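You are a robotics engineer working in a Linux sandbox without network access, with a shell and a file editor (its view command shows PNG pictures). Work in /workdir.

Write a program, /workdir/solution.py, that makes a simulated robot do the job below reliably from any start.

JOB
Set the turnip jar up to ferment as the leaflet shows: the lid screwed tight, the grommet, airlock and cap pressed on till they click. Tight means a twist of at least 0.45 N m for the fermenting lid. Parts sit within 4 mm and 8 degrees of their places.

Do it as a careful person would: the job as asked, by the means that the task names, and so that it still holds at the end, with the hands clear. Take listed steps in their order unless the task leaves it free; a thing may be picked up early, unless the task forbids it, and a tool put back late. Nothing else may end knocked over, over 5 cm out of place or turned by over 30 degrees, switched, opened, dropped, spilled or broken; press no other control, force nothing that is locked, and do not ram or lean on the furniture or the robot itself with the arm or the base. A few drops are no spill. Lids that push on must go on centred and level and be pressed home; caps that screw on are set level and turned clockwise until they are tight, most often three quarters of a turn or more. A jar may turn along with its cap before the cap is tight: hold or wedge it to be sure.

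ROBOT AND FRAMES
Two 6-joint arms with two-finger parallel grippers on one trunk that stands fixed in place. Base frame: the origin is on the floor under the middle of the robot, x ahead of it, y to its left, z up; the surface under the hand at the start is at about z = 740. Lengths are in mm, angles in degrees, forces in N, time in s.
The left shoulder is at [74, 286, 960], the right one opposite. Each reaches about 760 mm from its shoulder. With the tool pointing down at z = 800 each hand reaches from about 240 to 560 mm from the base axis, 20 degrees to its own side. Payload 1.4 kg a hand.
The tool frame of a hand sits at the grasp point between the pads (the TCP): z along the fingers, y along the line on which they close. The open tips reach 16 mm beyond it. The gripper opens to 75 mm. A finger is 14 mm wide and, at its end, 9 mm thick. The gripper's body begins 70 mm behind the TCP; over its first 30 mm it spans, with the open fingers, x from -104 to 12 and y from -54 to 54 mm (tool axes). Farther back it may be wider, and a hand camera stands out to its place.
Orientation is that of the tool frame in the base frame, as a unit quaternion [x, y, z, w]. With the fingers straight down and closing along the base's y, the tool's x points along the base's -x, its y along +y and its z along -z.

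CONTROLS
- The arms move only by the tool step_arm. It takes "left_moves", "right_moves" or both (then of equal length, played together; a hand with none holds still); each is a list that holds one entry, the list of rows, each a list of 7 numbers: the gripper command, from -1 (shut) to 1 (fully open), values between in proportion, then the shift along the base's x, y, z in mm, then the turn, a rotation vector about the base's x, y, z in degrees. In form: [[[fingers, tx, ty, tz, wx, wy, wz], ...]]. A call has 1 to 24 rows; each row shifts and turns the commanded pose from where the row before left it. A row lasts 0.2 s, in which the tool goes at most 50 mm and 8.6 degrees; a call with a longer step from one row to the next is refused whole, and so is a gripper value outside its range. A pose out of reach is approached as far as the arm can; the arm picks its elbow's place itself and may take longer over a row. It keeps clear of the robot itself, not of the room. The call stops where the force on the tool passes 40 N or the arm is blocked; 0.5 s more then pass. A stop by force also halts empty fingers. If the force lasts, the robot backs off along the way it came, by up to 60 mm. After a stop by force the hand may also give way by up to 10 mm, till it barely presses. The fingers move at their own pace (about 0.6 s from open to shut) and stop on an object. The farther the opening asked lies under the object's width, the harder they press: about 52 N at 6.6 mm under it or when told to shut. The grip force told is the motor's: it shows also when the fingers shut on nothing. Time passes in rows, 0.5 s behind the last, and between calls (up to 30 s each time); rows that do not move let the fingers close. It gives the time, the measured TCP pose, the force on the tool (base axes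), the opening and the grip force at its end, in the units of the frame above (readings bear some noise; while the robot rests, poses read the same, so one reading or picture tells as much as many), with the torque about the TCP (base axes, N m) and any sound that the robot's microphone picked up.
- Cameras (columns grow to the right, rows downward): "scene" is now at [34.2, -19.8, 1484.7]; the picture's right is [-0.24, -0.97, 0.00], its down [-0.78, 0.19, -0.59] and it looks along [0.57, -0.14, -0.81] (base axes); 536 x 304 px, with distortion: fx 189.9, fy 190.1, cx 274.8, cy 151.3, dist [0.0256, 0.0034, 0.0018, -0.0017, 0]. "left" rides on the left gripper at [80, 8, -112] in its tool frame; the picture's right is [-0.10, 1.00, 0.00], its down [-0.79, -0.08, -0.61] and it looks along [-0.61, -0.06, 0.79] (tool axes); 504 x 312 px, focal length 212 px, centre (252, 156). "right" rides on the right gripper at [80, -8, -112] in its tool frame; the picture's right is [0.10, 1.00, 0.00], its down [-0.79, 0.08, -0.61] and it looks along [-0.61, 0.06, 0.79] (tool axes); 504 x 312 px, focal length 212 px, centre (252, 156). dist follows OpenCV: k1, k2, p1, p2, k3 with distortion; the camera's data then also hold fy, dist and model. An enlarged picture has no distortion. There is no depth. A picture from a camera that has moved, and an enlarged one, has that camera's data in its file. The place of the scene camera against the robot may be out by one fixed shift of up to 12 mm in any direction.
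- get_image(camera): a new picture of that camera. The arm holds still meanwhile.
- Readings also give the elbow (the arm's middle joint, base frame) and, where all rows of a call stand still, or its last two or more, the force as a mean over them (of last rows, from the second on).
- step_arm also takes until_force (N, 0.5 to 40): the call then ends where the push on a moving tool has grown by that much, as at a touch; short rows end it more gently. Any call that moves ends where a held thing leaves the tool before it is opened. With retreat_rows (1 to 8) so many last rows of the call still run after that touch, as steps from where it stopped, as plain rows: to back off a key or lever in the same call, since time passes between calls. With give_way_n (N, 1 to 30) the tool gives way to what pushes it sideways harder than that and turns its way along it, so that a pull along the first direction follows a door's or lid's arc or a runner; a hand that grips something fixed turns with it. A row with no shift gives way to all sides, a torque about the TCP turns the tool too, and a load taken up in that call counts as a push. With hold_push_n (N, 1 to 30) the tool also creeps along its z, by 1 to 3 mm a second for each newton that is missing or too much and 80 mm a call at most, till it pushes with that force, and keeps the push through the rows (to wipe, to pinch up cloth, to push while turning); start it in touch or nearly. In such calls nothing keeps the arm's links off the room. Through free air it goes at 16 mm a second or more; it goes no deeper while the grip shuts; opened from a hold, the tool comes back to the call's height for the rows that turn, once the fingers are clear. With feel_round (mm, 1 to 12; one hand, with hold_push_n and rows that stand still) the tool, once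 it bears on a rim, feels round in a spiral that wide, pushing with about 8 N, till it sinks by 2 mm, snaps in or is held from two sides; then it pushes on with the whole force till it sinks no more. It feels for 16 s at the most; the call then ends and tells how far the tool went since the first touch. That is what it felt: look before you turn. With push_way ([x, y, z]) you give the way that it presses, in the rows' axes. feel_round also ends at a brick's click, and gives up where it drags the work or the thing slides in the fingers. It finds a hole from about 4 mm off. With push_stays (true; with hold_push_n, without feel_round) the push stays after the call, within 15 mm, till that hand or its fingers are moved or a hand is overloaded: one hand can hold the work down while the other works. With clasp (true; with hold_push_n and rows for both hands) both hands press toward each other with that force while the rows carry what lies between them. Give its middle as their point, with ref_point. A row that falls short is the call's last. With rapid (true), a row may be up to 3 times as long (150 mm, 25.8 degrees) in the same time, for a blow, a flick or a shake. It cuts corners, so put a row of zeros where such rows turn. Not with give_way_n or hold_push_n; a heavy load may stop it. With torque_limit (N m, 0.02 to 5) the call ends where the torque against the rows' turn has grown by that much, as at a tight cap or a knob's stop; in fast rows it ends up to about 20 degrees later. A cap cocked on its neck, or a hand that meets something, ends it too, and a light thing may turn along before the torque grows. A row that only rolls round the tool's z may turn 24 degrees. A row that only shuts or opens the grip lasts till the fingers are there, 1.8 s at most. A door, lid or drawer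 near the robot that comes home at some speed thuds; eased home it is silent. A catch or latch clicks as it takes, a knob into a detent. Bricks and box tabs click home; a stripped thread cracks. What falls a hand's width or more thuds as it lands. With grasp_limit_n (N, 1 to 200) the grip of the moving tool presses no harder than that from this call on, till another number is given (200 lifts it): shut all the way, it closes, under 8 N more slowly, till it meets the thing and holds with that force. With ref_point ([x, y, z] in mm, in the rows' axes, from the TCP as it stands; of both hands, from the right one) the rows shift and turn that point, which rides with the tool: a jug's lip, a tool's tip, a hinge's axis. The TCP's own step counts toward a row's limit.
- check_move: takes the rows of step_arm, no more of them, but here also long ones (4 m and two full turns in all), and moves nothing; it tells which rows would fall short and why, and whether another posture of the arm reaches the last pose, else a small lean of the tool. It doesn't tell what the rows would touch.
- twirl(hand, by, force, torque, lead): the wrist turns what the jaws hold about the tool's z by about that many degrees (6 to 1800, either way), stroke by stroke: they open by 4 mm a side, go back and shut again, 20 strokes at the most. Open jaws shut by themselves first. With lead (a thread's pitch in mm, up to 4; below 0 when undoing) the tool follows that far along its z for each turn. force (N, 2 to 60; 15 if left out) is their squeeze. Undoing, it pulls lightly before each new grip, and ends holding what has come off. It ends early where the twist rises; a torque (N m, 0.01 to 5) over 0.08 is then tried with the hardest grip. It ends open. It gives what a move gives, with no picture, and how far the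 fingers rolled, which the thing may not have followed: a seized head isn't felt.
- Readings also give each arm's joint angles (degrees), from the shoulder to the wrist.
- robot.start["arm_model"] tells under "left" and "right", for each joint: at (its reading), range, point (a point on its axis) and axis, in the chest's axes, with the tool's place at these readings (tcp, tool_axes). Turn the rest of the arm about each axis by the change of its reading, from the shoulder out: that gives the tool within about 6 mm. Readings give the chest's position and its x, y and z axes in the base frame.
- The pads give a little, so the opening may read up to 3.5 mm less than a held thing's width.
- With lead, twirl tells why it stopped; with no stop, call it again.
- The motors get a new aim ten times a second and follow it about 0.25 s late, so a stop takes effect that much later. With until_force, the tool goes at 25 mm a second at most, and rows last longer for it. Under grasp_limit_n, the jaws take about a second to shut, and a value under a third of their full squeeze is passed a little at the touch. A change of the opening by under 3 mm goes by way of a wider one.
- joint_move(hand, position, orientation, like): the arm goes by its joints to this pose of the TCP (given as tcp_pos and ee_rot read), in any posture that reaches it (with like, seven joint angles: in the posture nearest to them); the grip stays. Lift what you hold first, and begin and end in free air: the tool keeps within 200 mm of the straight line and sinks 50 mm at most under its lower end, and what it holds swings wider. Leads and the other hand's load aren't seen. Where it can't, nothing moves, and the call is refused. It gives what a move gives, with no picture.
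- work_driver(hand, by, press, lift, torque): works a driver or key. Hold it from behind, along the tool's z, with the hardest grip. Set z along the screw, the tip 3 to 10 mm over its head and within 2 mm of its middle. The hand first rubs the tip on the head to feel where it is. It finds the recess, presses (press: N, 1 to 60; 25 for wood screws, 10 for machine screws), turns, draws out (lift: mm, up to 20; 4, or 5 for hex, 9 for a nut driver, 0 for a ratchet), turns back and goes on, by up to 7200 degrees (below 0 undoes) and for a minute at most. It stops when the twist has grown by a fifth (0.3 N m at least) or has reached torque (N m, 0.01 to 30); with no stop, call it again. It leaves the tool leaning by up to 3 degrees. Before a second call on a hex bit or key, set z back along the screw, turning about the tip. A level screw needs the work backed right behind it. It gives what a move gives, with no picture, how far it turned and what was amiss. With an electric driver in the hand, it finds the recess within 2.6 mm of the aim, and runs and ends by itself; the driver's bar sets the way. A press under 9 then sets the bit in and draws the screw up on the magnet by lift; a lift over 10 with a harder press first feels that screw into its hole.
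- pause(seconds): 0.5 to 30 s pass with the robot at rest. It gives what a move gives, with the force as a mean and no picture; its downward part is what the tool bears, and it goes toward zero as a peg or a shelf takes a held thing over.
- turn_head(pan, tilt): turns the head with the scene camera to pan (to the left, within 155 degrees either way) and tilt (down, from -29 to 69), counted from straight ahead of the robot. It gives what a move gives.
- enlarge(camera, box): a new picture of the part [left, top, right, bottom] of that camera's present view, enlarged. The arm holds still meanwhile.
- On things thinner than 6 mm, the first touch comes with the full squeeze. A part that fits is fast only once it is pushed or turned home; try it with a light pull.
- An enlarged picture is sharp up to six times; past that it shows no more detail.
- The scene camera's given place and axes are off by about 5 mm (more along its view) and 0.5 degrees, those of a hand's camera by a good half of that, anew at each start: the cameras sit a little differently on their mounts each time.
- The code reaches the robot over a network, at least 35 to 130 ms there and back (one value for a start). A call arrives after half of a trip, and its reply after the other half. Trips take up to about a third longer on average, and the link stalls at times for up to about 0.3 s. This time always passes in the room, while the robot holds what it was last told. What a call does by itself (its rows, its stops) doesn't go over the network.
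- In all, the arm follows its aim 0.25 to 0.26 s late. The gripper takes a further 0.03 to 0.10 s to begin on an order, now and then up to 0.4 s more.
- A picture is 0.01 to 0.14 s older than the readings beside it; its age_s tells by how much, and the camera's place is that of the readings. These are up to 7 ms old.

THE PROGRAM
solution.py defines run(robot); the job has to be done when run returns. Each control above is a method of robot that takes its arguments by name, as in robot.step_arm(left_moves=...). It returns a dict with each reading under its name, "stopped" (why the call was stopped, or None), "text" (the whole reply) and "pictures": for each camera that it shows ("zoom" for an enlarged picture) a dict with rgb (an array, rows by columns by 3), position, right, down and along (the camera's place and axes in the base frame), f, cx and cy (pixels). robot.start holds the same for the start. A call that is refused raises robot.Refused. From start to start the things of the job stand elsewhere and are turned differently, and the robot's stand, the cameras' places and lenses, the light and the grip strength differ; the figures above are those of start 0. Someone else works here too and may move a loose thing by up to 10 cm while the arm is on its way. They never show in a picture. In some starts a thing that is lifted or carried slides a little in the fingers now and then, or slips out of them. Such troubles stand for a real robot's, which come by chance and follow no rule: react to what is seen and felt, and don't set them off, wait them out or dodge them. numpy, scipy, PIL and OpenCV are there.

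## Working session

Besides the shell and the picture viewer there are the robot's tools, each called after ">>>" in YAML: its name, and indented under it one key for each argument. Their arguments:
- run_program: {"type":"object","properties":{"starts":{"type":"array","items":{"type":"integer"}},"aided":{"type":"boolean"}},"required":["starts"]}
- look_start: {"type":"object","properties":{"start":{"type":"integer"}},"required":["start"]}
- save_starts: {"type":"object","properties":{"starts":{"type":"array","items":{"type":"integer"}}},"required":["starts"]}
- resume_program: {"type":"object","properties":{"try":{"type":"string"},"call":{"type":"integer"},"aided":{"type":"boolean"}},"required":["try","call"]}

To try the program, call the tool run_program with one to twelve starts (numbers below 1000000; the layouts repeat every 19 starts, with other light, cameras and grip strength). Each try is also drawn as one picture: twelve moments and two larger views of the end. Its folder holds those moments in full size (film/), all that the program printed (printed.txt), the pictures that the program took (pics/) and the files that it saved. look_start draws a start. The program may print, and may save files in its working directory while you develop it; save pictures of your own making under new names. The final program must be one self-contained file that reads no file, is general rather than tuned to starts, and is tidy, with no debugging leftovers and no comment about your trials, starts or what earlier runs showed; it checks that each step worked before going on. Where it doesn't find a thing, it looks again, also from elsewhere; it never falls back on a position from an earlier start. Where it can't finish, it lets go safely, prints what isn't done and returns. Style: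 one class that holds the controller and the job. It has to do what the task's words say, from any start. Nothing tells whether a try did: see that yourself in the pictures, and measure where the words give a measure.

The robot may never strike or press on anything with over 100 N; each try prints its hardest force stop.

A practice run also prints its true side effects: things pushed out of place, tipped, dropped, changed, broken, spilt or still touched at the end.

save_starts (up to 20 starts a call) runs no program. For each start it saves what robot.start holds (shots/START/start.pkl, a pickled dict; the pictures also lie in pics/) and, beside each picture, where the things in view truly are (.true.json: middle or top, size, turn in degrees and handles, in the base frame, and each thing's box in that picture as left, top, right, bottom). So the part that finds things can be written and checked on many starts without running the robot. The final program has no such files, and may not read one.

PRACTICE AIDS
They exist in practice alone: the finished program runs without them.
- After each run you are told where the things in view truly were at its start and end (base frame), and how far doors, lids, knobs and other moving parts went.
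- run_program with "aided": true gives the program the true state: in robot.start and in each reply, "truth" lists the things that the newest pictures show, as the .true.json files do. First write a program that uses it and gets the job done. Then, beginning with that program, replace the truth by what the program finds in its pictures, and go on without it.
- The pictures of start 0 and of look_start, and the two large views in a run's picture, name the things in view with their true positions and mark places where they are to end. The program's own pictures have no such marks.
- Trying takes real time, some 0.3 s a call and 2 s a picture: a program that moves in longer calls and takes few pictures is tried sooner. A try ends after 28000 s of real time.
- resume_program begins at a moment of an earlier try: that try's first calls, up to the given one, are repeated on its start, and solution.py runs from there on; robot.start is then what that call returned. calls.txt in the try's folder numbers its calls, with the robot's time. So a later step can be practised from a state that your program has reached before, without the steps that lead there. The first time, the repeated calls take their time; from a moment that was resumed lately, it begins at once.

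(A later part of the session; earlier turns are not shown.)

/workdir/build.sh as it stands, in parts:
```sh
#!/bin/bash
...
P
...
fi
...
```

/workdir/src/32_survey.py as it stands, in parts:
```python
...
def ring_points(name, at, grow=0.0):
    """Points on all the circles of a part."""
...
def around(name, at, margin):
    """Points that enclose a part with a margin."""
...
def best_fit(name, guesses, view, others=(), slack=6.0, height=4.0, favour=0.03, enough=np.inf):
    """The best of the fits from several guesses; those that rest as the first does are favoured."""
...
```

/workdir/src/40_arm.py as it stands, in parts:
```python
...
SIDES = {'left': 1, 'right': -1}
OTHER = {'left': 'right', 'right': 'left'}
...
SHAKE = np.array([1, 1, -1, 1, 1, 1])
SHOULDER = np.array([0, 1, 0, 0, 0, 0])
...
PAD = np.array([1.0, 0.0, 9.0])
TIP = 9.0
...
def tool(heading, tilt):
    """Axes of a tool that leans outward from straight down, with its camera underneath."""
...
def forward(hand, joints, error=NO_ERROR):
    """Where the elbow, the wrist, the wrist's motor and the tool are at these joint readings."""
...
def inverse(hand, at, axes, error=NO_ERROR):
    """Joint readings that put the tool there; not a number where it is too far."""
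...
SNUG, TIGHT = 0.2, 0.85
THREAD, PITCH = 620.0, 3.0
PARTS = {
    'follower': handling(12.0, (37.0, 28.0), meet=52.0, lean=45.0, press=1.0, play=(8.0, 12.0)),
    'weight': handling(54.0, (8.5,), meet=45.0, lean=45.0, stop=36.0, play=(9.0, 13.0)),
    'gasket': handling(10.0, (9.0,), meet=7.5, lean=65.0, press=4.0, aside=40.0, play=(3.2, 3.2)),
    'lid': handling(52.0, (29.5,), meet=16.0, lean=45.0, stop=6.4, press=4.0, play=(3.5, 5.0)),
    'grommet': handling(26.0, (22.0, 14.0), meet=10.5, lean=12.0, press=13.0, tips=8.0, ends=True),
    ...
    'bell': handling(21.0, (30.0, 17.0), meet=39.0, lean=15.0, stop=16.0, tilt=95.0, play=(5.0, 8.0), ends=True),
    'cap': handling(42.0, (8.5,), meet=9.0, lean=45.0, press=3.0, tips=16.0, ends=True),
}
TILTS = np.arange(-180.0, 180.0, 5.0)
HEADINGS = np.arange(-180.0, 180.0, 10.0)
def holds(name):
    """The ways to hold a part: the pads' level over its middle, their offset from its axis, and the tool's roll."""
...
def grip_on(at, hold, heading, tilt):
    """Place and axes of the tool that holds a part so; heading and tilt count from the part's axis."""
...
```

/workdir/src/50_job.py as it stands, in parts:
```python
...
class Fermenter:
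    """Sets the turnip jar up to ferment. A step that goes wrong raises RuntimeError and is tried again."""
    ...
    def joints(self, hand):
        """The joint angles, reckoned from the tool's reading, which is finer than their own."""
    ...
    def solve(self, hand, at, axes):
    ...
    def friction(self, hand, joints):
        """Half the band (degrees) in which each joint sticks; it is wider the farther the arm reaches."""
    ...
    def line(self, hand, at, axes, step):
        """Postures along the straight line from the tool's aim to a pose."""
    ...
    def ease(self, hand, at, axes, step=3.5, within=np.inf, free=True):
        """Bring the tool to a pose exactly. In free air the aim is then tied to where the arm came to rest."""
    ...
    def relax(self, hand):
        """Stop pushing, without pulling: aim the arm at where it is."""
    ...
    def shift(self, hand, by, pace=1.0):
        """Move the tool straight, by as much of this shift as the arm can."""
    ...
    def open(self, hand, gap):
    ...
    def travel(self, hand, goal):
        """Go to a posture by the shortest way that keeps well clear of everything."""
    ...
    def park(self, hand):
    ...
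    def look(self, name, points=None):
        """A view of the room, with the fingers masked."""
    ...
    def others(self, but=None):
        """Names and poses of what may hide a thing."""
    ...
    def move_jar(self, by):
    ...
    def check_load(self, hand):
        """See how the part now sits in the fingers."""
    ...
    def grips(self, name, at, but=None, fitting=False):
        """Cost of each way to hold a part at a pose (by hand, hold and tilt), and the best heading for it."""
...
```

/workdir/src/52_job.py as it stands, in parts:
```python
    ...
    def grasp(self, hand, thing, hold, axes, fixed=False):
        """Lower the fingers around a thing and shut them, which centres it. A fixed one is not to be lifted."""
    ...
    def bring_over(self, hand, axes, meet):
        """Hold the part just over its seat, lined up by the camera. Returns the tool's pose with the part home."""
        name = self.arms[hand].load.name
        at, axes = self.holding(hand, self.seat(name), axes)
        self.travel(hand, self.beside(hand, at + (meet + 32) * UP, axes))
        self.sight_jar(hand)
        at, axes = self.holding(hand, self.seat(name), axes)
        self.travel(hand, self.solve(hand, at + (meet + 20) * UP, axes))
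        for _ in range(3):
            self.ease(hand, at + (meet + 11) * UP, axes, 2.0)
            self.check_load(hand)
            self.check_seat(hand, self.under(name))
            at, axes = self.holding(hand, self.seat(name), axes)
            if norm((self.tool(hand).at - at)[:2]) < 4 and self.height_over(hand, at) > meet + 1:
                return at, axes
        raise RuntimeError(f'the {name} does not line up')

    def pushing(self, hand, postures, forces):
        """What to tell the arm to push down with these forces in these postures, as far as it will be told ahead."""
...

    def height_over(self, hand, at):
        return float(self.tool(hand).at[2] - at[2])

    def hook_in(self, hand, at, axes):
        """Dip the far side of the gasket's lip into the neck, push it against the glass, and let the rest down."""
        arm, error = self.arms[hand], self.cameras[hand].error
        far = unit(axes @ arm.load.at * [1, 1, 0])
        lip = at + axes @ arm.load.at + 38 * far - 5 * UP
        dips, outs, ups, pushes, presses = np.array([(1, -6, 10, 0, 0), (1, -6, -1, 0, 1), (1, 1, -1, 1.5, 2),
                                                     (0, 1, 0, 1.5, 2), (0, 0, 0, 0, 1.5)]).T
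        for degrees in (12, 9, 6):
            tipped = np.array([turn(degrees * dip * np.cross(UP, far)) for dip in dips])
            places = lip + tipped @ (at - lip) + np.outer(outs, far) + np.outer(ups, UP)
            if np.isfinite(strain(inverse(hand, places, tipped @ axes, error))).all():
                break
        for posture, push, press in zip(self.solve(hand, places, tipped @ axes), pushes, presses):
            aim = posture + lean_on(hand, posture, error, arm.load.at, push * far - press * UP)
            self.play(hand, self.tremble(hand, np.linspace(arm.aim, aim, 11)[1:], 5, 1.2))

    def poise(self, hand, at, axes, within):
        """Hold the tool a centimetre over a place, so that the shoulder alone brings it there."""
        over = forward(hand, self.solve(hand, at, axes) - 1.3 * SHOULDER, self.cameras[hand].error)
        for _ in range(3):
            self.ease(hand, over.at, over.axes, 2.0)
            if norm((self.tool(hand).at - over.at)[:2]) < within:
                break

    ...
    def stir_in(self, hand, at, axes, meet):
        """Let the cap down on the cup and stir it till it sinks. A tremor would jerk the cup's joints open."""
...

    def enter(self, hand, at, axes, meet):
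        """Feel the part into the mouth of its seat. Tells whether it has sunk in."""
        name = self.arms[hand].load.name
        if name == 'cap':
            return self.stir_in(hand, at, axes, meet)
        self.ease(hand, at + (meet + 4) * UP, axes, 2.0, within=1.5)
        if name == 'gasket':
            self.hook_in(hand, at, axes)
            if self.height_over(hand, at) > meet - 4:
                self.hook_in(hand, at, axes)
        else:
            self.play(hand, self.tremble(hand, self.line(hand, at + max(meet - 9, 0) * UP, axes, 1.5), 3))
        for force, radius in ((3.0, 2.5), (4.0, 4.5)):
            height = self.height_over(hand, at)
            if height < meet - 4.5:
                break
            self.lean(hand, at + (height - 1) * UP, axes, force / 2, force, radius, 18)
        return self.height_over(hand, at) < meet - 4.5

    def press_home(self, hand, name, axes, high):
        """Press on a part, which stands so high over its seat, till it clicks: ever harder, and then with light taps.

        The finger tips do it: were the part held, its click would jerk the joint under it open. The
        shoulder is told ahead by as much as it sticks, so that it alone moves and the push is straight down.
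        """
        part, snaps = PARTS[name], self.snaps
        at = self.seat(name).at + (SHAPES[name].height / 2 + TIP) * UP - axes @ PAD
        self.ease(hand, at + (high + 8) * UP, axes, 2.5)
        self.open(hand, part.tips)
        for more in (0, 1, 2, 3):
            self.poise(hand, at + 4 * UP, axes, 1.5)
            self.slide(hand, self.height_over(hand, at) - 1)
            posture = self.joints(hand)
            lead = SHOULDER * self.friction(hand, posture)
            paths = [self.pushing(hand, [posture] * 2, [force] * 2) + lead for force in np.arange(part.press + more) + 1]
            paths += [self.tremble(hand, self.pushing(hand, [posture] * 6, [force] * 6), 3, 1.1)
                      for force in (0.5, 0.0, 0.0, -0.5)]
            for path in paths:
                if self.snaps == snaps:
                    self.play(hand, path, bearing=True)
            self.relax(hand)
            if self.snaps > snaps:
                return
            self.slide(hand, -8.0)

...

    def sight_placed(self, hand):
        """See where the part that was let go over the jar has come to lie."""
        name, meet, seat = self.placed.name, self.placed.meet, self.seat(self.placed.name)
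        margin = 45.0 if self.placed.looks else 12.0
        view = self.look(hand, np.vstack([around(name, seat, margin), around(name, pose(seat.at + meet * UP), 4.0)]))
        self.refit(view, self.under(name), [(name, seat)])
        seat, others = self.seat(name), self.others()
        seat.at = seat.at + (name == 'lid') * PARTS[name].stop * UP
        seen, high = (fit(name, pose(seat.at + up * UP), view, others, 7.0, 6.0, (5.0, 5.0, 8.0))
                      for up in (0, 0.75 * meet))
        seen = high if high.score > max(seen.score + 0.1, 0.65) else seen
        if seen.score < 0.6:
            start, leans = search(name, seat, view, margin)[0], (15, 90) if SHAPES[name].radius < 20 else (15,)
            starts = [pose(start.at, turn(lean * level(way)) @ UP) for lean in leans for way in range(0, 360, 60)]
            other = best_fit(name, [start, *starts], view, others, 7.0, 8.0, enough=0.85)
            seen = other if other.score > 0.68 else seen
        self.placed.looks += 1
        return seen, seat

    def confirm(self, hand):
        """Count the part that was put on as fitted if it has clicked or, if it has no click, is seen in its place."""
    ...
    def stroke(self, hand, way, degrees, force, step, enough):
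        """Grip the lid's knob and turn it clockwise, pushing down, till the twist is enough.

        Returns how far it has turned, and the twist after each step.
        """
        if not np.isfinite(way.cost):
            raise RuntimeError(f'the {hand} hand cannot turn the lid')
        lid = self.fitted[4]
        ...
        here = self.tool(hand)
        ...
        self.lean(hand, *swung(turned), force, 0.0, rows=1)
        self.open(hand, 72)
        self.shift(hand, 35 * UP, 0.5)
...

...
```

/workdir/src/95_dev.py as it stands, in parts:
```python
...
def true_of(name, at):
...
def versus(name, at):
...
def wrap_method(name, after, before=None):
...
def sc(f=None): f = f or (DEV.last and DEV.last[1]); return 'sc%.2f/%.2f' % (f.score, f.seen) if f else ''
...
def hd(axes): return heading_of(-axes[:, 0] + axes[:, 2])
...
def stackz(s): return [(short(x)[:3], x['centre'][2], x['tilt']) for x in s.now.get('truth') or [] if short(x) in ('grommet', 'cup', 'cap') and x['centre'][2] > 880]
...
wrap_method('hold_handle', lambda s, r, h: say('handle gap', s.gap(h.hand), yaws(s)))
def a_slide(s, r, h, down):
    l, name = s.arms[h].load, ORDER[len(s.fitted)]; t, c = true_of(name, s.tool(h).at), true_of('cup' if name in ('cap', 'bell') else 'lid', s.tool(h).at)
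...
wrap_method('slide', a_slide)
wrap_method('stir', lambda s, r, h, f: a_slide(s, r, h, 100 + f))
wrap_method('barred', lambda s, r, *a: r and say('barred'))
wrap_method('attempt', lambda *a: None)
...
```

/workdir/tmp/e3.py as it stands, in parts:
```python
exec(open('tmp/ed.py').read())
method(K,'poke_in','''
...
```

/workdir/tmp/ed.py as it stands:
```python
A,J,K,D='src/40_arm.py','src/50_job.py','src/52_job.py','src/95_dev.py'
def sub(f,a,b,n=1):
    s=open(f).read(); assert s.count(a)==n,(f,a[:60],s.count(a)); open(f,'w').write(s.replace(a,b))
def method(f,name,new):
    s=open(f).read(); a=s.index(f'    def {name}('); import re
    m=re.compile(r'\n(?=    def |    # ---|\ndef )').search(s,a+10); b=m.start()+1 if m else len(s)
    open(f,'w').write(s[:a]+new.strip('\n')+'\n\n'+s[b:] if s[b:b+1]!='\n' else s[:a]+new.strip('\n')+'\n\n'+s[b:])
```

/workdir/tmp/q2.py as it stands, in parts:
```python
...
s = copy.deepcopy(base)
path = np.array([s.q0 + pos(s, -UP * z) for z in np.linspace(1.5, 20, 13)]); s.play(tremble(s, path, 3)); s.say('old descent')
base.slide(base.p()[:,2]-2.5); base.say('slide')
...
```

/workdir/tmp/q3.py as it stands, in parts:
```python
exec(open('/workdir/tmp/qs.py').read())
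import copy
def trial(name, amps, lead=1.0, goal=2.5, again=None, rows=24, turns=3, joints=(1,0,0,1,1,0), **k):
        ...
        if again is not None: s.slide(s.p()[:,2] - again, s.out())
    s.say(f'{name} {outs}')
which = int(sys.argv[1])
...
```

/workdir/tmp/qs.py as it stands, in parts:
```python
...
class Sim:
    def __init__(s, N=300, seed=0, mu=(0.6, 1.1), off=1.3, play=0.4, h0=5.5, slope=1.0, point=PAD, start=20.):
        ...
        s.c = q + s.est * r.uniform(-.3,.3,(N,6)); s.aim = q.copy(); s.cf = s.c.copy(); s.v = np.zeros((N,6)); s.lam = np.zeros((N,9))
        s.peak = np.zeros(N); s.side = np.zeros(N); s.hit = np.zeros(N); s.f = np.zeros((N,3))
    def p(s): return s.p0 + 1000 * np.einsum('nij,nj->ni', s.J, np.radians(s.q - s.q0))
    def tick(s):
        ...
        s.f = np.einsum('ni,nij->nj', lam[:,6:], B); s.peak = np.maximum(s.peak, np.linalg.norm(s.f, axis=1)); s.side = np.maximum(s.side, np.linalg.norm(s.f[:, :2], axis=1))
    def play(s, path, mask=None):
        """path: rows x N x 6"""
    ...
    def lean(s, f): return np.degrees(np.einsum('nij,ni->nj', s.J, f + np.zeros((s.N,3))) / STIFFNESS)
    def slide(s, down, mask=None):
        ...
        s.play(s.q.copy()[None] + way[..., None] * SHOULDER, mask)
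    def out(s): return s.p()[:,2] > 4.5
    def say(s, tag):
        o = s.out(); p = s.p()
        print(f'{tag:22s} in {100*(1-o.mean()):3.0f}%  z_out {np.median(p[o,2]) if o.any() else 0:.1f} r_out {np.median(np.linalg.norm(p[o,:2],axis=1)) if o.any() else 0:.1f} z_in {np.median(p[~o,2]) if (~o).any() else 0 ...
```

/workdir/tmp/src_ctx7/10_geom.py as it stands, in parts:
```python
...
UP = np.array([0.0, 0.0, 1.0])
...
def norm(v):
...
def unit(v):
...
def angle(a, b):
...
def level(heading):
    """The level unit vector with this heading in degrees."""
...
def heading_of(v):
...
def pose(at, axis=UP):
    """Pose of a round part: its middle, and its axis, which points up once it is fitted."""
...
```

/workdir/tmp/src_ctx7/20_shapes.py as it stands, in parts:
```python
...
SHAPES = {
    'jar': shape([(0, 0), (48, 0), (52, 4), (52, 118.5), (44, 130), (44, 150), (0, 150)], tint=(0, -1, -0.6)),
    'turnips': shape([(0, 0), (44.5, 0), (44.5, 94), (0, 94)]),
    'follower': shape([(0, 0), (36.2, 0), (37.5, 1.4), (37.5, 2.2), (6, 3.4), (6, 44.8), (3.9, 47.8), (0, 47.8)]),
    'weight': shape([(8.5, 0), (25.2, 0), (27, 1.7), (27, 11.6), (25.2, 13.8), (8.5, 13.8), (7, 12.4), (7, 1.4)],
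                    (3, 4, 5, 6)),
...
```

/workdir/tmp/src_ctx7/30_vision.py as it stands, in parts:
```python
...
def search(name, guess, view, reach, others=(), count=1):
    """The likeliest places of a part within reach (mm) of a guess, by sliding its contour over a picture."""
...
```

```bash
cd /workdir && sed -n '/def press_home/,/def insert/p' runs/043_start37/solution.py; sed -n '/def press_home/,/def insert/p' src/52_job.py | head -14; for f in runs/0{28,29,3*,4*}_*/dev.txt; do echo "$(echo $f | cut -d/ -f2) $(grep -E 'press_home|HEARD.*(snap|pop)|STOPPED' $f | sed -E 's/^\[([0-9]+)\] //; s/clicks.*//; s/HEARD //; s/press_home/PH/; s/stopped in row [0-9]+ \((left|right) hand\): //; s/ +/ /g' | cut -c1-34 | tr '\n' '|' | cut -c1-260)"; done
```

```text
    def press_home(self, hand, name, axes, high):
        """Press on a part, which stands so high over its seat, ever harder and then ever lighter, till it clicks.

        The finger tips do it: were the part held, its click would jerk the joint under it open.
        """
        part, snaps = PARTS[name], self.snaps
        at = self.seat(name).at + (SHAPES[name].height / 2 + TIP) * UP - axes @ PAD
        self.ease(hand, at + (high + 7) * UP, axes, 2.5)
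        self.open(hand, part.tips)
        posture = self.solve(hand, at, axes)
        for more in (0, 1, 2, 4):
            self.ease(hand, at + (high + 4) * UP, axes, 2.0, within=1.5)
            paths = [self.tremble(hand, self.line(hand, at + UP, axes, 1.5), 3, 1.1)]
            paths += [self.pushing(hand, [posture] * 2, [force] * 2) for force in np.arange(part.press + more) + 1]
            paths += [self.tremble(hand, self.pushing(hand, [posture] * 6, [force] * 6), 3)
                      for force in (2.5, 1.5, 0.7, 0.0, -0.5)]
            for path in paths:
                if self.snaps == snaps:
                    self.play(hand, path, bearing=True)
            self.relax(hand)
            if self.snaps > snaps:
                return

    def insert(self, hand, axes):
    def press_home(self, hand, name, axes, high):
        """Press on a part, which stands so high over its seat, till it clicks: ever harder, and then with light taps.

        The finger tips do it: were the part held, its click would jerk the joint under it open. The
        shoulder is told ahead by as much as it sticks, so that it alone moves and the push is straight down.
        """
        part, snaps = PARTS[name], self.snaps
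        at = self.seat(name).at + (SHAPES[name].height / 2 + TIP) * UP - axes @ PAD
        self.ease(hand, at + (high + 8) * UP, axes, 2.5)
        self.open(hand, part.tips)
        for more in (0, 1, 2, 3):
            self.poise(hand, at + 4 * UP, axes, 1.5)
            self.slide(hand, self.height_over(hand, at) - 1)
            posture = self.joints(hand)
028_start6 
029_start6 
030_start6 
031_start0 STOPPED the arm was blocked; the c|STOPPED the arm was blocked; the c|STOPPED the arm was blocked; the c|
031_start14 snap [0.6, -0.3, 4.7]|PH grommet high2.0 |snap [0.8, -0.2, 3.7]|PH cup high10.8 |STOPPED the force on the tool pass|snap [-2.1, 1.2, -2.2]|PH cap high1.8 |
031_start18 snap [1.6, 0.0, 8.9]|PH grommet high3.0 |snap [-1.2, -0.4, 3.2]|PH cup high10.0 |PH cap high1.8 |snap [2.6, -2.6, 1.7]|PH cap high1.0 |
031_start9 snap [-0.8, 1.4, 4.1]|PH grommet high2.4 |snap [-1.2, -0.7, 4.5]|PH cup high12.8 |pop, pop [3.7, 0.8, 3.0]|snap [-2.0, -2.5, -1.4]|
032_start0 
033_start0 
034_start0 
035_start0 STOPPED the arm was blocked; the c|STOPPED the arm was blocked; the c|STOPPED the arm was blocked; the c|STOPPED the arm was blocked; the c|snap [-1.9, -1.4, -1.0]|PH grommet high1.2 |RAISE PH RuntimeError('the right a|
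035_start4 snap [0.9, 0.3, -0.8]|snap [3.9, 1.3, 5.4]|PH cup high11.7 |snap [5.6, 2.7, 3.7]|PH cap high1.0 |
035_start8 
035_start9 STOPPED the force on the tool pass|snap [0.7, -1.1, 5.1]|PH grommet high3.8 |snap [-2.6, -1.3, -1.0]|PH cup high10.2 |snap [1.3, 1.3, 0.5]|PH cap high1.7 |
036_start38 STOPPED the arm was blocked; the c|STOPPED the arm was blocked; the c|STOPPED the arm was blocked; the c|STOPPED the arm was blocked; the c|snap [1.7, -0.5, 5.5]|PH grommet high3.0 |snap [-1.8, -0.9, 1.8]|PH cup high9.1 |snap [1.1, 0.6, -0.2]|PH cap high2.3 |
036_start46 STOPPED the arm was blocked; the c|STOPPED the arm was blocked; the c|STOPPED the arm was blocked; the c|STOPPED the arm was blocked; the c|STOPPED the arm was blocked; the c|STOPPED the arm was blocked; the c|STOPPED the arm was blocked; the c|STOPPED the arm
036_start47 snap [1.5, 1.5, 5.6]|PH grommet high5.1 |snap [-4.9, -3.3, -3.5]|PH cup high11.4 |snap [1.7, -0.4, -0.4]|PH cap high1.1 |
036_start55 snap [1.4, 1.1, 5.4]|PH grommet high5.7 |snap [-1.7, 0.3, 1.7]|PH cup high8.7 |PH cap high1.0 |snap [1.0, -1.4, 0.2]|PH cap high2.6 |
037_start46 
038_start46 
039_start55 
040_start55 pop [-2.9, 2.2, -1.0]|snap [1.0, 0.0, 3.9]|
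041_start55 
042_start20 snap [-1.6, 0.7, -0.6]|snap [0.3, -0.2, 2.2]|PH cup high6.6 |snap [-2.9, -2.0, -2.4]|
042_start21 snap [3.1, 1.6, 5.5]|PH grommet high5.9 |snap [4.1, 1.8, 5.3]|PH cup high10.2 |snap [-1.2, 1.3, -1.1]|
042_start22 STOPPED the arm was blocked; the c|snap [1.3, -0.6, 6.1]|PH grommet high1.0 |snap [3.3, 2.0, 4.4]|PH cup high7.8 |snap [-4.2, -3.7, -2.4]|
042_start24 snap [1.4, -0.7, 5.0]|PH grommet high3.9 |snap [-0.6, 0.3, 2.6]|PH cup high11.9 |snap [-2.2, -2.6, -1.8]|
043_start26 snap [-0.2, -0.6, 0.6]|snap [2.6, -1.5, 4.2]|PH cup high11.2 |STOPPED the force on the tool pass|snap [-4.8, -3.8, -4.5]|PH cap high1.2 |
043_start29 snap [2.4, 1.6, 5.6]|PH grommet high1.1 |snap [-2.7, -1.6, -2.0]|PH cup high10.8 |snap [0.5, 0.1, 0.1]|PH cap high1.5 |
043_start30 snap [1.4, 0.7, 4.6]|PH grommet high1.2 |snap [3.7, 3.6, 6.6]|PH cup high8.2 |snap [3.8, 3.1, 2.3]|PH cap high2.7 |
043_start31 snap [2.4, 1.3, 6.2]|PH grommet high1.0 |snap [3.0, 1.4, 4.3]|PH cup high8.0 |snap [-1.8, -1.2, -0.6]|PH cap high2.3 |
043_start32 STOPPED the held thing left the to|snap [-0.8, -0.3, 4.9]|PH grommet high5.6 |snap [2.6, 1.6, 2.2]|PH cup high14.4 |snap [-5.1, -2.3, -2.1]|PH cap high3.7 |
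043_start34 snap [0.0, -0.5, 4.8]|PH grommet high1.7 |snap [1.4, 1.9, 5.9]|PH cup high10.6 |snap [-1.8, -0.5, -1.5]|PH cap high2.2 |
043_start35 STOPPED the arm was blocked; the c|STOPPED the arm was blocked; the c|STOPPED the arm was blocked; the c|STOPPED the arm was blocked; the c|STOPPED the arm was blocked; the c|snap [1.1, 0.1, 3.4]|PH grommet high1.0 |snap [4.6, 2.1, 4.7]|PH cup high13.9 |snap [
043_start37 snap [2.0, 1.3, 6.9]|PH grommet high4.2 |snap [-0.4, -1.7, 2.3]|PH cup high8.9 |pop [-2.0, -1.3, 1.4]|snap [0.2, -0.9, 0.5]|PH cap high4.1 |
044_start37 
045_start42 snap [4.7, 2.4, 6.7]|PH grommet high2.8 |snap [4.0, 1.6, 4.6]|PH cup high10.1 |snap [-4.4, -1.5, -2.2]|PH cap high2.3 |
045_start51 snap [3.1, -1.1, 3.4]|PH grommet high4.9 |snap [4.5, 3.2, 7.8]|PH cup high12.1 |snap [2.2, -0.3, 1.2]|PH cap high2.5 |
045_start56 STOPPED the held thing left the to|snap [1.8, 0.6, 5.6]|PH grommet high1.2 |snap, pop [3.2, 2.5, 5.7]|PH cup high14.2 |PH cap high2.0 |snap [2.3, -2.2, 0.5]|PH cap high1.0 |
045_start65 STOPPED the force on the tool pass|STOPPED the arm was blocked; the c|STOPPED the arm was blocked; the c|STOPPED the arm was blocked; the c|STOPPED the arm was blocked; the c|STOPPED the arm was blocked; the c|STOPPED the arm was blocked; the c|STOPPED the arm
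046_start57 STOPPED the arm was blocked; the c|STOPPED the arm was blocked; the c|snap [-1.6, 0.1, 5.4]|PH grommet high1.0 |snap [1.4, 1.6, 4.6]|PH cup high11.3 |pop [5.7, 3.1, 1.1]|snap [-4.4, 2.5, -2.9]|PH cap high3.0 |
046_start60 STOPPED the arm was blocked; the c|STOPPED the arm was blocked; the c|snap [-0.7, -0.3, 0.3]|snap [0.6, 0.0, 3.9]|PH cup high12.1 |pop [-2.1, -2.0, 0.1]|snap [2.2, 2.9, 13.6]|PH cap high2.0 |
046_start62 snap [-0.4, 1.6, 4.7]|PH grommet high3.3 |snap [-1.6, 0.7, 2.5]|PH cup high14.0 |snap [0.3, -0.2, -0.5]|PH cap high2.2 |
046_start63 snap [0.8, 0.2, 5.1]|PH grommet high1.0 |snap [2.2, 1.0, 6.6]|PH cup high7.7 |pop [-1.1, -1.6, 2.1]|snap [-3.6, -2.5, 10.9]|PH cap high2.3 |
047_start63 snap [0.8, 0.2, 4.9]|PH grommet high3.3 |snap [-1.2, -1.5, 3.7]|PH cup high11.8 |pop [-4.3, -4.2, 3.0]|snap [2.0, -2.2, 1.3]|PH cap high1.9 |
```

```bash
cd /workdir && python - <<'E'
s=open('tmp/qs.py').read()
s=s.replace("s.f = np.zeros((N,3))\n","s.f = np.zeros((N,3)); s.T = np.zeros((N,3)); s.Tmax = np.zeros(N)\n")
s=s.replace("    def play(s, path","        s.T += 0.15 * (np.cross(-0.018 * u + 0.06 * UP, -s.f) * [1,1,0] - s.T); s.Tmax = np.maximum(s.Tmax, np.linalg.norm(s.T, axis=1))\n    def play(s, path")
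s=s.replace("side {np.percentile(s.side,[50,95])}","T {np.percentile(s.Tmax,[50,90,97])}")
s=s.replace("    def out(s)","    def creep(s, down, mask=None): s.play(s.aim.copy()[None] + (np.linspace(0, 1, 9)[:,None] * np.degrees(down / s.reach[:,0]))[..., None] * SHOULDER, mask)\n    def out(s)")
open('tmp/qs.py','w').write(s)
E
cat > tmp/q4.py <<'E'
exec(open('/workdir/tmp/qs.py').read())
def stir(s, amp, lead=1.0, rows=24, turns=2, joints=(1,0,0,1,1,0), fade=8):
    aim0 = s.aim.copy(); path = []
    for k in range(1, rows + 1):
        share = k / rows; size = min(4 * share, 1, fade * (1 - share))
        unitd = s.lean(level(360 * turns * share)); top = np.hypot(s.lean(level(0)), s.lean(level(90)))
        path.append(aim0 + size * np.array(joints) * (amp * unitd + lead * s.est * unitd / top))
    s.play(np.array(path), s.out())
def tremble(s, path, fading=8, strength=1.3, shake=SHAKE):
    path = np.concatenate([path, np.repeat(path[-1:], fading + 1, axis=0)])
    sizes = np.concatenate([np.full(len(path) - fading - 1, strength), np.linspace(strength, 0.7, fading), [0]])
    wave = np.where((np.arange(len(path)) + 1) // 2 % 2, -1.0, 1.0) * sizes
    return path + wave[:, None, None] * shake * s.est
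def pos(s, d):
    f = forward('right', s.q0); return inverse('right', f.at + d, f.axes) - s.q0
def old():
    s = Sim(); path = np.array([s.q0 + pos(s, -UP * z) for z in np.linspace(1.5, 20, 13)]); s.play(tremble(s, path, 3)); s.say('old descent')
def r047():
    s = Sim(); s.slide(s.p()[:,2] - 2); s.say('047 slide'); stir(s, 1.0); s.say('047 stir')
def light(name, amps, over=3, **k):
    s = Sim(start=22.); s.slide(s.p()[:,2] - 13); told = s.p()[:,2]; outs = []; err = s.r.normal(0, 1, s.N)
    for amp in amps:
        goal = np.minimum(s.p()[:,2], 9 + err) - over
        s.creep(told - goal, s.out()); told = goal
        stir(s, amp, **k); outs.append(round(100 * (1 - s.out().mean())))
    s.say(f'{name} {outs}')
T = [old, r047, lambda: light('l', (.6,.9,1.2,1.2)), lambda: light('l.6', (.6,.6,.6,.6)), lambda: light('l.8 over2', (.8,)*4, 2), lambda: light('l.8 over4', (.8,)*4, 4),
     lambda: light('l.8 fade3', (.8,)*4, 3, fade=3), lambda: light('l.8 t3 fade2', (.8,)*4, 3, fade=2, turns=3), lambda: light('l.8 nopitch', (.8,)*4, 3, joints=(1,0,0,.6,1,0)), lambda: light('l.4', (.4,)*4, 3, turns=3, fade=3)]
for t in T[int(sys.argv[1])::2]: t()
E
OMP_NUM_THREADS=1 python tmp/q4.py 0 > tmp/o0 & OMP_NUM_THREADS=1 python tmp/q4.py 1 > tmp/o1; wait; cat tmp/o0 tmp/o1
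```

```text
old descent            in  57%  z_out 6.1 r_out 1.0 z_in 0.3 fz 0.8 peak [ 5.78 13.18] T [0.07 0.13 0.16] floor 43% v 43
l [7, 79, 93, 95]      in  95%  z_out 6.2 r_out 1.1 z_in 2.6 fz 1.9 peak [1.88 3.94] T [0.09 0.12 0.15] floor 0% v 0
l.8 over2 [2, 42, 72, 80] in  80%  z_out 9.0 r_out 4.7 z_in 3.3 fz 1.2 peak [2.27 3.73] T [0.1  0.13 0.14] floor 0% v 0
l.8 fade3 [3, 62, 80, 84] in  84%  z_out 6.1 r_out 1.0 z_in 3.2 fz 1.3 peak [2.11 4.15] T [0.09 0.12 0.13] floor 1% v 0
l.8 nopitch [1, 33, 44, 45] in  45%  z_out 6.4 r_out 1.3 z_in 3.2 fz 0.9 peak [2.15 3.32] T [0.09 0.11 0.12] floor 0% v 0
047 slide              in   3%  z_out 6.8 r_out 1.6 z_in 2.8 fz 1.7 peak [2.03 3.04] T [0.02 0.04 0.05] floor 0% v 0
047 stir               in  68%  z_out 6.1 r_out 1.0 z_in 2.3 fz 1.6 peak [2.57 6.12] T [0.1  0.14 0.19] floor 6% v 1
l.6 [7, 77, 86, 87]    in  87%  z_out 6.0 r_out 0.9 z_in 2.8 fz 1.4 peak [1.79 3.17] T [0.08 0.1  0.12] floor 0% v 0
l.8 over4 [31, 91, 94, 94] in  94%  z_out 7.4 r_out 2.3 z_in 1.8 fz 1.7 peak [1.78 3.59] T [0.09 0.11 0.13] floor 2% v 0
l.8 t3 fade2 [3, 58, 77, 80] in  80%  z_out 5.9 r_out 0.8 z_in 3.4 fz 1.4 peak [2.57 4.09] T [0.09 0.12 0.13] floor 0% v 0
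l.4 [1, 25, 43, 44]    in  44%  z_out 6.2 r_out 1.1 z_in 3.6 fz 1.3 peak [1.98 2.78] T [0.06 0.09 0.1 ] floor 0% v 0
```

```bash
cd /workdir && grep -n "def fit" -A62 src/30_vision.py; grep -n "def best_fit" -A16 src/3*.py; sed -n '/    def others/,/    def /p;/    def look/,/    def /p;/    def missing/,/    def /p;/    def move_jar/,/    def /p' src/50_job.py; grep -n "def level" -A4 src/10_geom.py; grep -n "def rise_over" -A8 src/40_arm.py
```

```text
177:def fit(names, start, view, others=(), slack=4.0, lean=12.0, play=30.0):
178-    """Move the model of a part, or of a stack of parts, till its edges lie on those in a picture.
179-
180-    The start may be off by slack (mm) in the picture. The axis is held to the start's within about
181-    lean degrees, and the middle within play (mm; one number, one for each axis, or a covariance).
182-    """
183-    names = [names] if isinstance(names, str) else names
184-    at, size = pose(start.at, start.axis), pixel_size(view, start.at)
185-    prior = np.eye(5) / np.radians(lean) ** 2
186-    prior[:3, :3] = np.linalg.inv(play if np.ndim(play) == 2 else np.eye(3) * np.square(play))
187-    tilts, sharp = frame(start.axis)[:, :2].T, max(1.0, 0.25 / size)
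188-    for share in (1, 0.5, 0.2, 0):
189-        reach = np.clip(share * slack / size, 1.3 * sharp, 36)
190-        lines = edge_lines(names, at, view, others, tilts, reach)
191-        if lines is None:
192-            return Data(at=at.at, axis=at.axis, score=0.0, seen=0.0, evidence=-1.0, spread=np.linalg.inv(prior))
193-        off = np.append(at.at - start.at, tilts @ np.radians(swing(start.axis, at.axis)))
194-        step, spread, marks = best_step(lines, prior, off, reach, max(sharp, 0.08 * reach))
195-        at = pose(at.at + step[:3], turn(np.degrees(step[3:] @ tilts)) @ at.axis)
196-    return Data(at=at.at, axis=at.axis, score=float(marks.mean()), seen=lines.seen,
197-                evidence=float((marks - 0.45).sum()) / 130, spread=spread)
198-
199-
200-def search(name, guess, view, reach, others=(), count=1):
201-    """The likeliest places of a part within reach (mm) of a guess, by sliding its contour over a picture."""
202-    edges = contour(name, guess, view.eye, (2 * np.pi * SHAPES[name].radius + 2 * SHAPES[name].height) / 70)
203-    pixels = project(view, edges.points)
204-    normal = unit(project(view, edges.points + 0.1 * edges.out) - pixels)
205-    size = pixel_size(view, guess.at)
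206-    scale = min(1.0, 44 * size / max(2 * SHAPES[name].radius, SHAPES[name].height) * (1.6 if name == 'lid' else 1))
207-    shrink = lambda image: cv2.resize(image, None, fx=scale, fy=scale, interpolation=cv2.INTER_AREA)
208-    slopes = lambda image: [cv2.Sobel(image, cv2.CV_32F, *d) / 8 for d in ((1, 0), (0, 1))]
209-    like, free = shrink(alike(view, name)), 1 - shrink(view.hidden)
210-    (lx, ly), (gx, gy) = slopes(cv2.GaussianBlur(like, (0, 0), 1.2)), slopes(shrink(view.tone[..., 0]))
211-    far = int(min(reach / size * scale, max(like.shape))) + 1
212-    total, maps = np.zeros((2 * far + 1, 2 * far + 1), np.float32), {}
213-    for pixel, direction, silhouette in zip((pixels + 0.5) * scale - 0.5, normal, edges.silhouette):
214-        key = (int(round(heading_of(direction) / 22.5)) % 16, bool(silhouette))
215-        if key not in maps:
216-            nx, ny, _ = level(22.5 * key[0])
217-            grey = np.maximum(abs(gx * nx + gy * ny) - 0.7 * abs(gx * ny - gy * nx), 0)
218-            grey = cv2.GaussianBlur(np.float32(grey / (grey + 0.03)), (0, 0), 1.0) * cv2.dilate(like, np.ones((5, 5)))
219-            rim = np.clip(-4 * (lx * nx + ly * ny), -0.5, 1) * key[1] * (0.3 if name == 'lid' else 1)
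220-            maps[key] = np.float32((grey + rim) * free + 0.15 * (1 - free))
221-        shift = np.float32([[1, 0, far - pixel[0]], [0, 1, far - pixel[1]]])
222-        total += cv2.warpAffine(maps[key], shift, total.shape, flags=cv2.INTER_NEAREST)
223-    found = []
224-    for _ in range(count):
225-        _, best, _, (x, y) = cv2.minMaxLoc(total)
226-        pixel = project(view, guess.at) + (np.array([x, y]) - far) / scale
227-        place = pose(view.eye + ray(view, pixel) * size * view.f, guess.axis)
228-        place.score = best / len(pixels)
229-        found.append(place)
230-        cv2.circle(total, (x, y), 10, -1e3, -1)
231-    return found
232-
233-
234-
235-# ---------------------------------------------------------------- the fingers in a hand camera's picture
236-
237-# Sections of a finger along the tool's z: z, its edges in x, and its thickness.
238-FINGER = np.array([(15.5, -2.5, 3.0, 1.5), (10.5, -7.2, 7.9, 1.6), (-4.6, -21.3, 7.7, 4.4), (-15.5, -27.5, 7.8, 6.3),
239-                   (-36.6, -39.0, 7.8, 15.1), (-60.0, -60.0, 7.8, 24.5)])
src/32_survey.py:144:def best_fit(name, guesses, view, others=(), slack=6.0, height=4.0, favour=0.03, enough=np.inf):
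src/32_survey.py-145-    """The best of the fits from several guesses; those that rest as the first does are favoured."""
src/32_survey.py-146-    best = None
src/32_survey.py-147-    for guess in guesses:
src/32_survey.py-148-        found = fit(name, guess, view, others, slack, lean=15.0, play=(30.0, 30.0, height))
src/32_survey.py-149-        found.merit = found.evidence / max(found.seen, 0.6) - favour * (angle(guess.axis, guesses[0].axis) > 30)
src/32_survey.py-150-        if best is None or found.merit > best.merit:
src/32_survey.py-151-            best = found
src/32_survey.py-152-        if best.score > enough:
src/32_survey.py-153-            break
src/32_survey.py-154-    return best
src/32_survey.py-155-
src/32_survey.py-156-
src/32_survey.py-157-def allowed_ground(view, leaflet, edge):
src/32_survey.py-158-    """Mask of where a picture shows the table top, in front of the leaflet and beside it."""
src/32_survey.py-159-    mask = np.zeros(view.hidden.shape, np.float32)
src/32_survey.py-160-    corners = np.array([(x, y, z) for x in (edge, 780) for y in (-620, 620) for z in (TABLE + 2, TABLE + 70)])
    def look(self, name, points=None):
        """A view of the room, with the fingers masked."""
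        view, base = make_view(self.snap(name, points), self.cameras[name].colour), self.base_of(name)
        if name in SIDES:
            hide_hand(view, self.gap(name))
        view.eye, view.axes = base.at + base.axes @ view.eye, view.axes @ base.axes.T
        return view

    def shows(self, name, points):
    def others(self, but=None):
        """Names and poses of what may hide a thing."""
        found = [(thing.name, thing) for thing in self.things + self.fitted if thing is not but]
        if self.jar is not None and but is not self.jar:
            found.append(stacked(['jar', 'turnips'], self.jar)[1])
        for hand, arm in self.arms.items():
            if arm.load and arm.load is not but:
                found.append((arm.load.name, self.load_pose(hand)))
        return found

    def new_thing(self, name, seen):
    def move_jar(self, by):
        for part in self.fitted:
            part.at = part.at + by
        self.jar = self.new_thing('jar', pose(self.jar.at + by))

    def survey_parts(self, name, top, allowed):
    def missing(self):
        """The kinds of which fewer loose parts are known than are still to be fitted."""
        known = [thing.name for thing in self.things]
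        return [name for name in PARTS if known.count(name) < ORDER[len(self.fitted):].count(name)]

    def vantage(self, point, dislike, distances=(150.0, 200.0, 260.0)):
52:def level(heading):
53-    """The level unit vector with this heading in degrees."""
54-    return np.array([np.cos(np.radians(heading)), np.sin(np.radians(heading)), 0.0])
55-
56-
261:def rise_over(name, at, hold):
262-    """How far the hand must rise from a grip for the finger tips to clear the part."""
263-    return ring_points(name, at)[:, 2].max() - (at.at + hold.level * at.axis)[2] + TIP + 7
```

```bash
cd /workdir && python - <<'E'
exec(open('tmp/ed.py').read())
s=open(K).read()
a=s.index("    def poise(self"); b=s.index("    def enter(self")
s=s[:a]+s[b:]
a=s.index("    def press_home(self"); b=s.index("    def sight_placed(self")
s=s[:a]+'''    def press_home(self, hand, name, axes, high):
        """Press on a part, which stands so high over its seat, till it clicks: ever harder, and then with light taps.

        The finger tips do it: were the part held, its click would jerk the joint under it open. The
        shoulder is told ahead by as much as it sticks, so that it alone moves and the push is straight down.
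        """
        part, snaps = PARTS[name], self.snaps
        at = self.seat(name).at + (SHAPES[name].height / 2 + TIP) * UP - axes @ PAD
        self.ease(hand, at + (high + 10) * UP, axes, 2.5)
        self.open(hand, part.tips)
        for more in (0, 1, 2, 3):
            self.let_down(hand, at + (high - 1.5) * UP, axes, 12.0)
            posture = self.joints(hand)
            for force in [*np.arange(part.press + more) + 1, 0.5, 0.0, 0.0, -0.5]:
                posture[1] = self.joints(hand)[1]
                path = self.pushing(hand, [posture] * 6, [force] * 6)
                steady = path[:2] + SHOULDER * self.friction(hand, posture)
                if self.snaps == snaps:
                    self.play(hand, steady if force >= 1 else self.tremble(hand, path, 3, 1.1), bearing=True)
            self.relax(hand)
            if self.snaps > snaps:
                return
            high = np.clip(self.height_over(hand, at), 1.0, high)
            self.slide(hand, -10.0)

    def sight_cap(self, hand):
        """See how the cap lies on the cup: level, or hooked over one side of its rim."""
        seat = self.seat('cap')
        view = self.look(hand, around('cap', seat, 16.0))
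        start = search('cap', pose(seat.at + 3 * UP), view, 14.0)[0]
        starts = [pose(start.at, unit(UP + 0.3 * level(heading))) for heading in range(0, 360, 60)]
        cap = best_fit('cap', [start, *starts], view, self.others(), 5.0, 4.0, enough=0.9)
        if cap.score < 0.55 or cap.seen < 0.3:
            raise RuntimeError('the cap is not to be seen on the cup')
        self.move_jar((cap.at - 8 * cap.axis - seat.at) * [1, 1, 0])
        return cap

    def nudge(self, cap):
        """Push a cap that hangs askew toward its high side with one finger. Returns the hand and its axes."""
        hold, low = holds('cap')[0], unit(cap.axis * [1, 1, 0])
        costs = self.grips('cap', self.seat('cap'), fitting=True).all[:, 0]
        costs += 15 * np.cos(np.radians(HEADINGS - heading_of(low))) ** 2
        h, k, j = np.unravel_index(costs.argmin(), costs.shape)
        hand, (at, axes) = list(SIDES)[h], grip_on(self.seat('cap'), hold, HEADINGS[j], TILTS[k])
        self.park(OTHER[hand])
        self.open(hand, 68)
        self.travel(hand, self.solve(hand, at + 45 * UP, axes))
        self.ease(hand, at + 30 * UP, axes, 2.0)
        cap, out = self.sight_cap(hand), axes[:, 1] * np.sign(axes[:, 1] @ low)
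        at, axes = grip_on(pose(cap.at - 3 * UP - 4 * out), hold, HEADINGS[j], TILTS[k])
        self.ease(hand, at, axes, 2.0)
        here = self.tool(hand)
        edge = (ring_points('cap', cap) - here.at - here.axes @ PAD) @ out
        gap = max(2 * (edge.max() - NUDGE), 2 * (NUDGE + 2 - edge.min()))
        self.play(hand, [self.arms[hand].aim] * 5, np.minimum(gap + np.array([7, 3.5, 0, 0, 0]), 68))
        self.open(hand, 68)
        self.shift(hand, 32 * UP, 0.3)
        return hand, axes

    def right_cap(self, hand, axes):
        """See to it that the cap, let go over the cup, has dropped on. Returns the hand over it and its axes."""
        self.shift(hand, 22 * UP, 0.3)
        for _ in range(6):
            cap = self.sight_cap(hand)
            if angle(cap.axis, UP) < 6:
                return hand, axes
            hand, axes = self.nudge(cap)
        raise RuntimeError('the cap hangs askew')

    def insert(self, hand, axes):
        """Put the part that a hand holds in its place, let go of it, and see that it sits there."""
        load = self.arms[hand].load
        name, part = load.name, PARTS[load.name]
        lower = 14 * (len(self.fitted) - 1) if name == 'weight' else 0
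        meet, stop = part.meet - lower, part.stop - lower
        load.tries += 1
        self.tried.append(Data(hand=hand, at=self.seat(name).at + part.stop * UP, axes=axes))
        self.placed = Data(name=name, meet=meet, snaps=self.snaps, looks=0)
        at, axes = self.bring_over(hand, axes, meet)
        if name == 'bell':
            stop = max(stop, self.fitted[6].at[2] + SHAPES['cup'].height / 2 + TIP + 7 - (at + axes @ PAD)[2])
            self.let_down(hand, at + stop * UP, axes, meet + 6 - stop)
        elif name == 'cap':
            self.let_down(hand, at + stop * UP, axes, 11.0, within=0.7)
        elif not self.enter(hand, at, axes, meet) and name != 'gasket':
            raise RuntimeError(f'the {name} does not go in')
        load.fixed = True
        if name == 'weight':
            self.ease(hand, at + (self.jar.at - self.seat(name).at) * [1, 1, 0] + stop * UP, axes, 2.5, within=1.2)
        elif part.press and not part.tips:
            self.play(hand, self.tremble(hand, self.line(hand, at + stop * UP, axes, 2.5), 5))
            self.lean(hand, at + stop * UP, axes, 0.0, part.press)
        high = self.height_over(hand, at)
        self.relax(hand)
        self.open(hand, load.hold.width + (3.5 if name == 'weight' else 14))
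        if name == 'weight':
            self.open(hand, load.hold.width - 18)
        if name == 'cap':
            (hand, axes), high = self.right_cap(hand, axes), 1.0
        if part.tips and self.snaps == self.placed.snaps:
            self.press_home(hand, name, axes, max(high, 1.0))
        self.shift(hand, (meet - (high if part.tips else stop) + 35) * UP, 0.3)
        self.confirm(hand)

'''+s[b:]
s=s.replace("""        name = self.arms[hand].load.name
        if name == 'cap':
            return self.stir_in(hand, at, axes, meet)
        self.ease(hand, at + (meet + 4) * UP, axes, 2.0, within=1.5)
        if name == 'gasket':""","""        self.ease(hand, at + (meet + 4) * UP, axes, 2.0, within=1.5)
        if self.arms[hand].load.name == 'gasket':""")
s=s.replace("""    def height_over(self, hand, at):
        return float(self.tool(hand).at[2] - at[2])

""","")
open(K,'w').write(s)
method(J,'slide','''
    def height_over(self, hand, at):
        return float(self.tool(hand).at[2] - at[2])

    def shoulder_turn(self, hand, down):
        """The turn of the shoulder alone that lowers the tool by so much."""
        return np.degrees(down / norm(self.tool(hand).at[:2] - [60, 300 * SIDES[hand]])) * SHOULDER

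    def slide(self, hand, down, onward=False):
        """Lower or lift the tool by the shoulder. With no tremor, the other joints stick and keep it in line."""
        here = self.joints(hand)
        start = self.arms[hand].aim if onward else here + np.sign(down) * self.friction(hand, here) * SHOULDER
        self.play(hand, np.linspace(start, start + self.shoulder_turn(hand, down), 9))

    def let_down(self, hand, at, axes, drop, within=1.5):
        """Bring the tool down to a pose from this high over it, slowly and with no tremor on the way."""
        over = forward(hand, self.solve(hand, at, axes) - self.shoulder_turn(hand, drop), self.cameras[hand].error)
        for _ in range(4):
            self.ease(hand, over.at, over.axes, 2.0)
            if norm((self.tool(hand).at - over.at)[:2]) < within:
                break
        self.slide(hand, max(self.height_over(hand, at) - 4, 1))
        self.slide(hand, max(self.height_over(hand, at), 0), onward=True)
''')
sub(A,"meet=9.0, lean=45.0, press=3.0","meet=9.0, lean=45.0, stop=11.5, press=3.0")
sub(A,"THREAD, PITCH = 620.0, 3.0","THREAD, PITCH = 620.0, 3.0\nNUDGE = 3.3")
sub(D,"wrap_method('stir', lambda s, r, h, f: a_slide(s, r, h, 100 + f))\n","""wrap_method('sight_cap', lambda s, r, h: say('sight_cap', sc(r), 'low%.0f' % heading_of(r.axis), versus('cap', r), 'rel', true_of('cap', r.at).at - true_of('cup', r.at).at if true_of('cup', r.at) else ''))
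wrap_method('nudge', lambda s, r, c: say('nudge', r[0], 'hd%.0f' % hd(r[1]), stackz(s)))
""")
sub(D,"def a_slide(s, r, h, down):","def a_slide(s, r, h, down, onward=False):")
E
grep -n "def ring_points" -A8 src/*.py
cat > tmp/xs.py <<'E'
_insert = Fermenter.insert
def insert(self, hand, axes):
    if self.arms[hand].load.name != 'cap' or getattr(self, 'poked', 0): return _insert(self, hand, axes)
    self.poked = 1; hold = holds('cap')[0]; first = hand, axes
    t0 = time.time()
    for k, (r, h) in enumerate([(0, 0), (2.5, 130), (2.5, 40), (0, 0), (2.5, 220), (2, 0), (0, 0), (3, 270), (0, 0)]):
        say('X trial', k, r, h)
        at, axes = self.bring_over(hand, axes, 9.0)
        self.let_down(hand, at + r * level(h) + 11.5 * UP, axes, 11.0, within=0.7)
        self.relax(hand); self.open(hand, 56); say('X released', stackz(self))
        hand, axes = self.right_cap(hand, axes)
        say('X righted', stackz(self))
        if time.time() - t0 > 900: break
        if hand != first[0]: self.park(hand)
        hand, axes = first
        at, axes = grip_on(self.seat('cap'), hold, hd(axes), angle(axes[:, 2], -UP))
        self.open(hand, 62); self.travel(hand, self.solve(hand, at + 35 * UP, axes))
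        cap = self.sight_cap(hand); cap.at[2] = self.seat('cap').at[2] + 1.5
        self.grasp(hand, Data(name='cap', at=cap.at, axis=UP), hold, axes, fixed=True)
        self.arms[hand].load.fixed = False
        self.relax(hand); self.slide(hand, -16.0); self.shift(hand, 12 * UP, 0.2); self.check_load(hand)
    else:
        return _insert(self, hand, axes)
    self.placed = Data(name='cap', meet=9.0, snaps=self.snaps, looks=0)
    self.press_home(hand, 'cap', axes, 1.0); self.shift(hand, 40 * UP, 0.3); self.confirm(hand)
Fermenter.insert = insert
E
./build.sh resume runs/046_start63/state_313.pkl tmp/xs.py
```

```text
src/32_survey.py:118:def ring_points(name, at, grow=0.0):
src/32_survey.py-119-    """Points on all the circles of a part."""
src/32_survey.py-120-    a = np.linspace(0, 2 * np.pi, 16, endpoint=False)
src/32_survey.py-121-    rings = [np.stack([(r + grow) * np.cos(a), (r + grow) * np.sin(a), z + 0 * a], 1) for r, z in SHAPES[name].section]
src/32_survey.py-122-    return np.vstack(rings) @ frame(at.axis).T + at.at
src/32_survey.py-123-
src/32_survey.py-124-
src/32_survey.py-125-def around(name, at, margin):
src/32_survey.py-126-    """Points that enclose a part with a margin."""
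2479 solution.py
```

```bash
cd /workdir && python - <<'E'
exec(open('tmp/ed.py').read())
sub(K,"self.open(hand, 68)","self.open(hand, 72)",2)
sub(K,"cap.at - 3 * UP - 4 * out","cap.at - 3 * UP - 6 * out")
sub(K,"""        gap = max(2 * (edge.max() - NUDGE), 2 * (NUDGE + 2 - edge.min()))
        self.play(hand, [self.arms[hand].aim] * 5, np.minimum(gap + np.array([7, 3.5, 0, 0, 0]), 68))
""","""        gap = 2 * max(edge.max() - NUDGE, NUDGE + 1 - edge.min())
        self.play(hand, [self.arms[hand].aim] * 6, np.minimum(gap + np.array([10, 6.6, 3.3, 0, 0, 0]), 72))
""")
E
./build.sh resume runs/046_start63/state_313.pkl tmp/xs.py
```

```text
2479 solution.py
```

>>> resume_program:
  try: "046_start63"
  call: 313
  aided: true

```text
start 63: the program ran to its end; ended at 1724 s after 513 calls; force stops 7, the hardest at 40 N; side effects: pj cap on the floor; picture: runs/048_start63/film.png
truly, at the start (base frame, mm): turnip jar middle [407.0, 32.0, 815.0], turned -81.0 degrees; pickle follower middle [366.0, 247.0, 772.0], turned -155.0 degrees; stoneware weight middle [507.0, 360.0, 755.0], turned -103.0 degrees; stoneware weight middle [309.0, 343.0, 747.0], turned 90.0 degrees; jar gasket middle [548.0, 224.0, 761.0], turned -88.0 degrees; airlock bell middle [319.0, -250.0, 757.0], turned 129.0 degrees; fermenting lid middle [567.0, -146.0, 766.0], turned -5.0 degrees; lid grommet middle [381.0, -104.0, 758.0], turned -91.0 degrees; airlock cup middle [607.0, -283.0, 782.0], turned -83.0 degrees; airlock cap middle [448.0, -335.0, 752.0], turned -151.0 degrees; grey fermenting board middle [482.0, -197.0, 754.0], turned -87.0 degrees; white fermenting board middle [491.0, 277.0, 748.0], turned -88.0 degrees
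truly, at the end (base frame, mm): turnip jar middle [405.0, 36.0, 815.0], turned -93.0 degrees; pickle follower middle [403.0, 16.0, 862.0], turned 164.0 degrees; stoneware weight middle [404.0, 16.0, 849.0], turned -155.0 degrees; stoneware weight middle [404.0, 16.0, 863.0], turned 79.0 degrees; jar gasket middle [404.0, 15.0, 888.0], turned -134.0 degrees; airlock bell middle [403.0, 14.0, 951.0], turned 117.0 degrees; fermenting lid middle [404.0, 15.0, 895.0], turned -172.0 degrees; airlock cup middle [404.0, 15.0, 940.0], turned -43.0 degrees; white fermenting board middle [491.0, 277.0, 748.0], turned -88.0 degrees; grey fermenting board middle [481.0, -197.0, 754.0], turned -87.0 degrees
 15 (left hand): force on to | 730:cap is not to be seen | 732:left arm stopped: stopped in row 16 (left hand): force on to | 776:cap is not to be seen | 778:left arm stopped: stopped in row 16 (left hand): force on to | 822:cap is not to be seen | 824:left arm stopped: stopped in row 16 (left hand): force on to | 826:left arm stopped: stopped in row 8 (left hand): force on too | 826:Not done: cap
```

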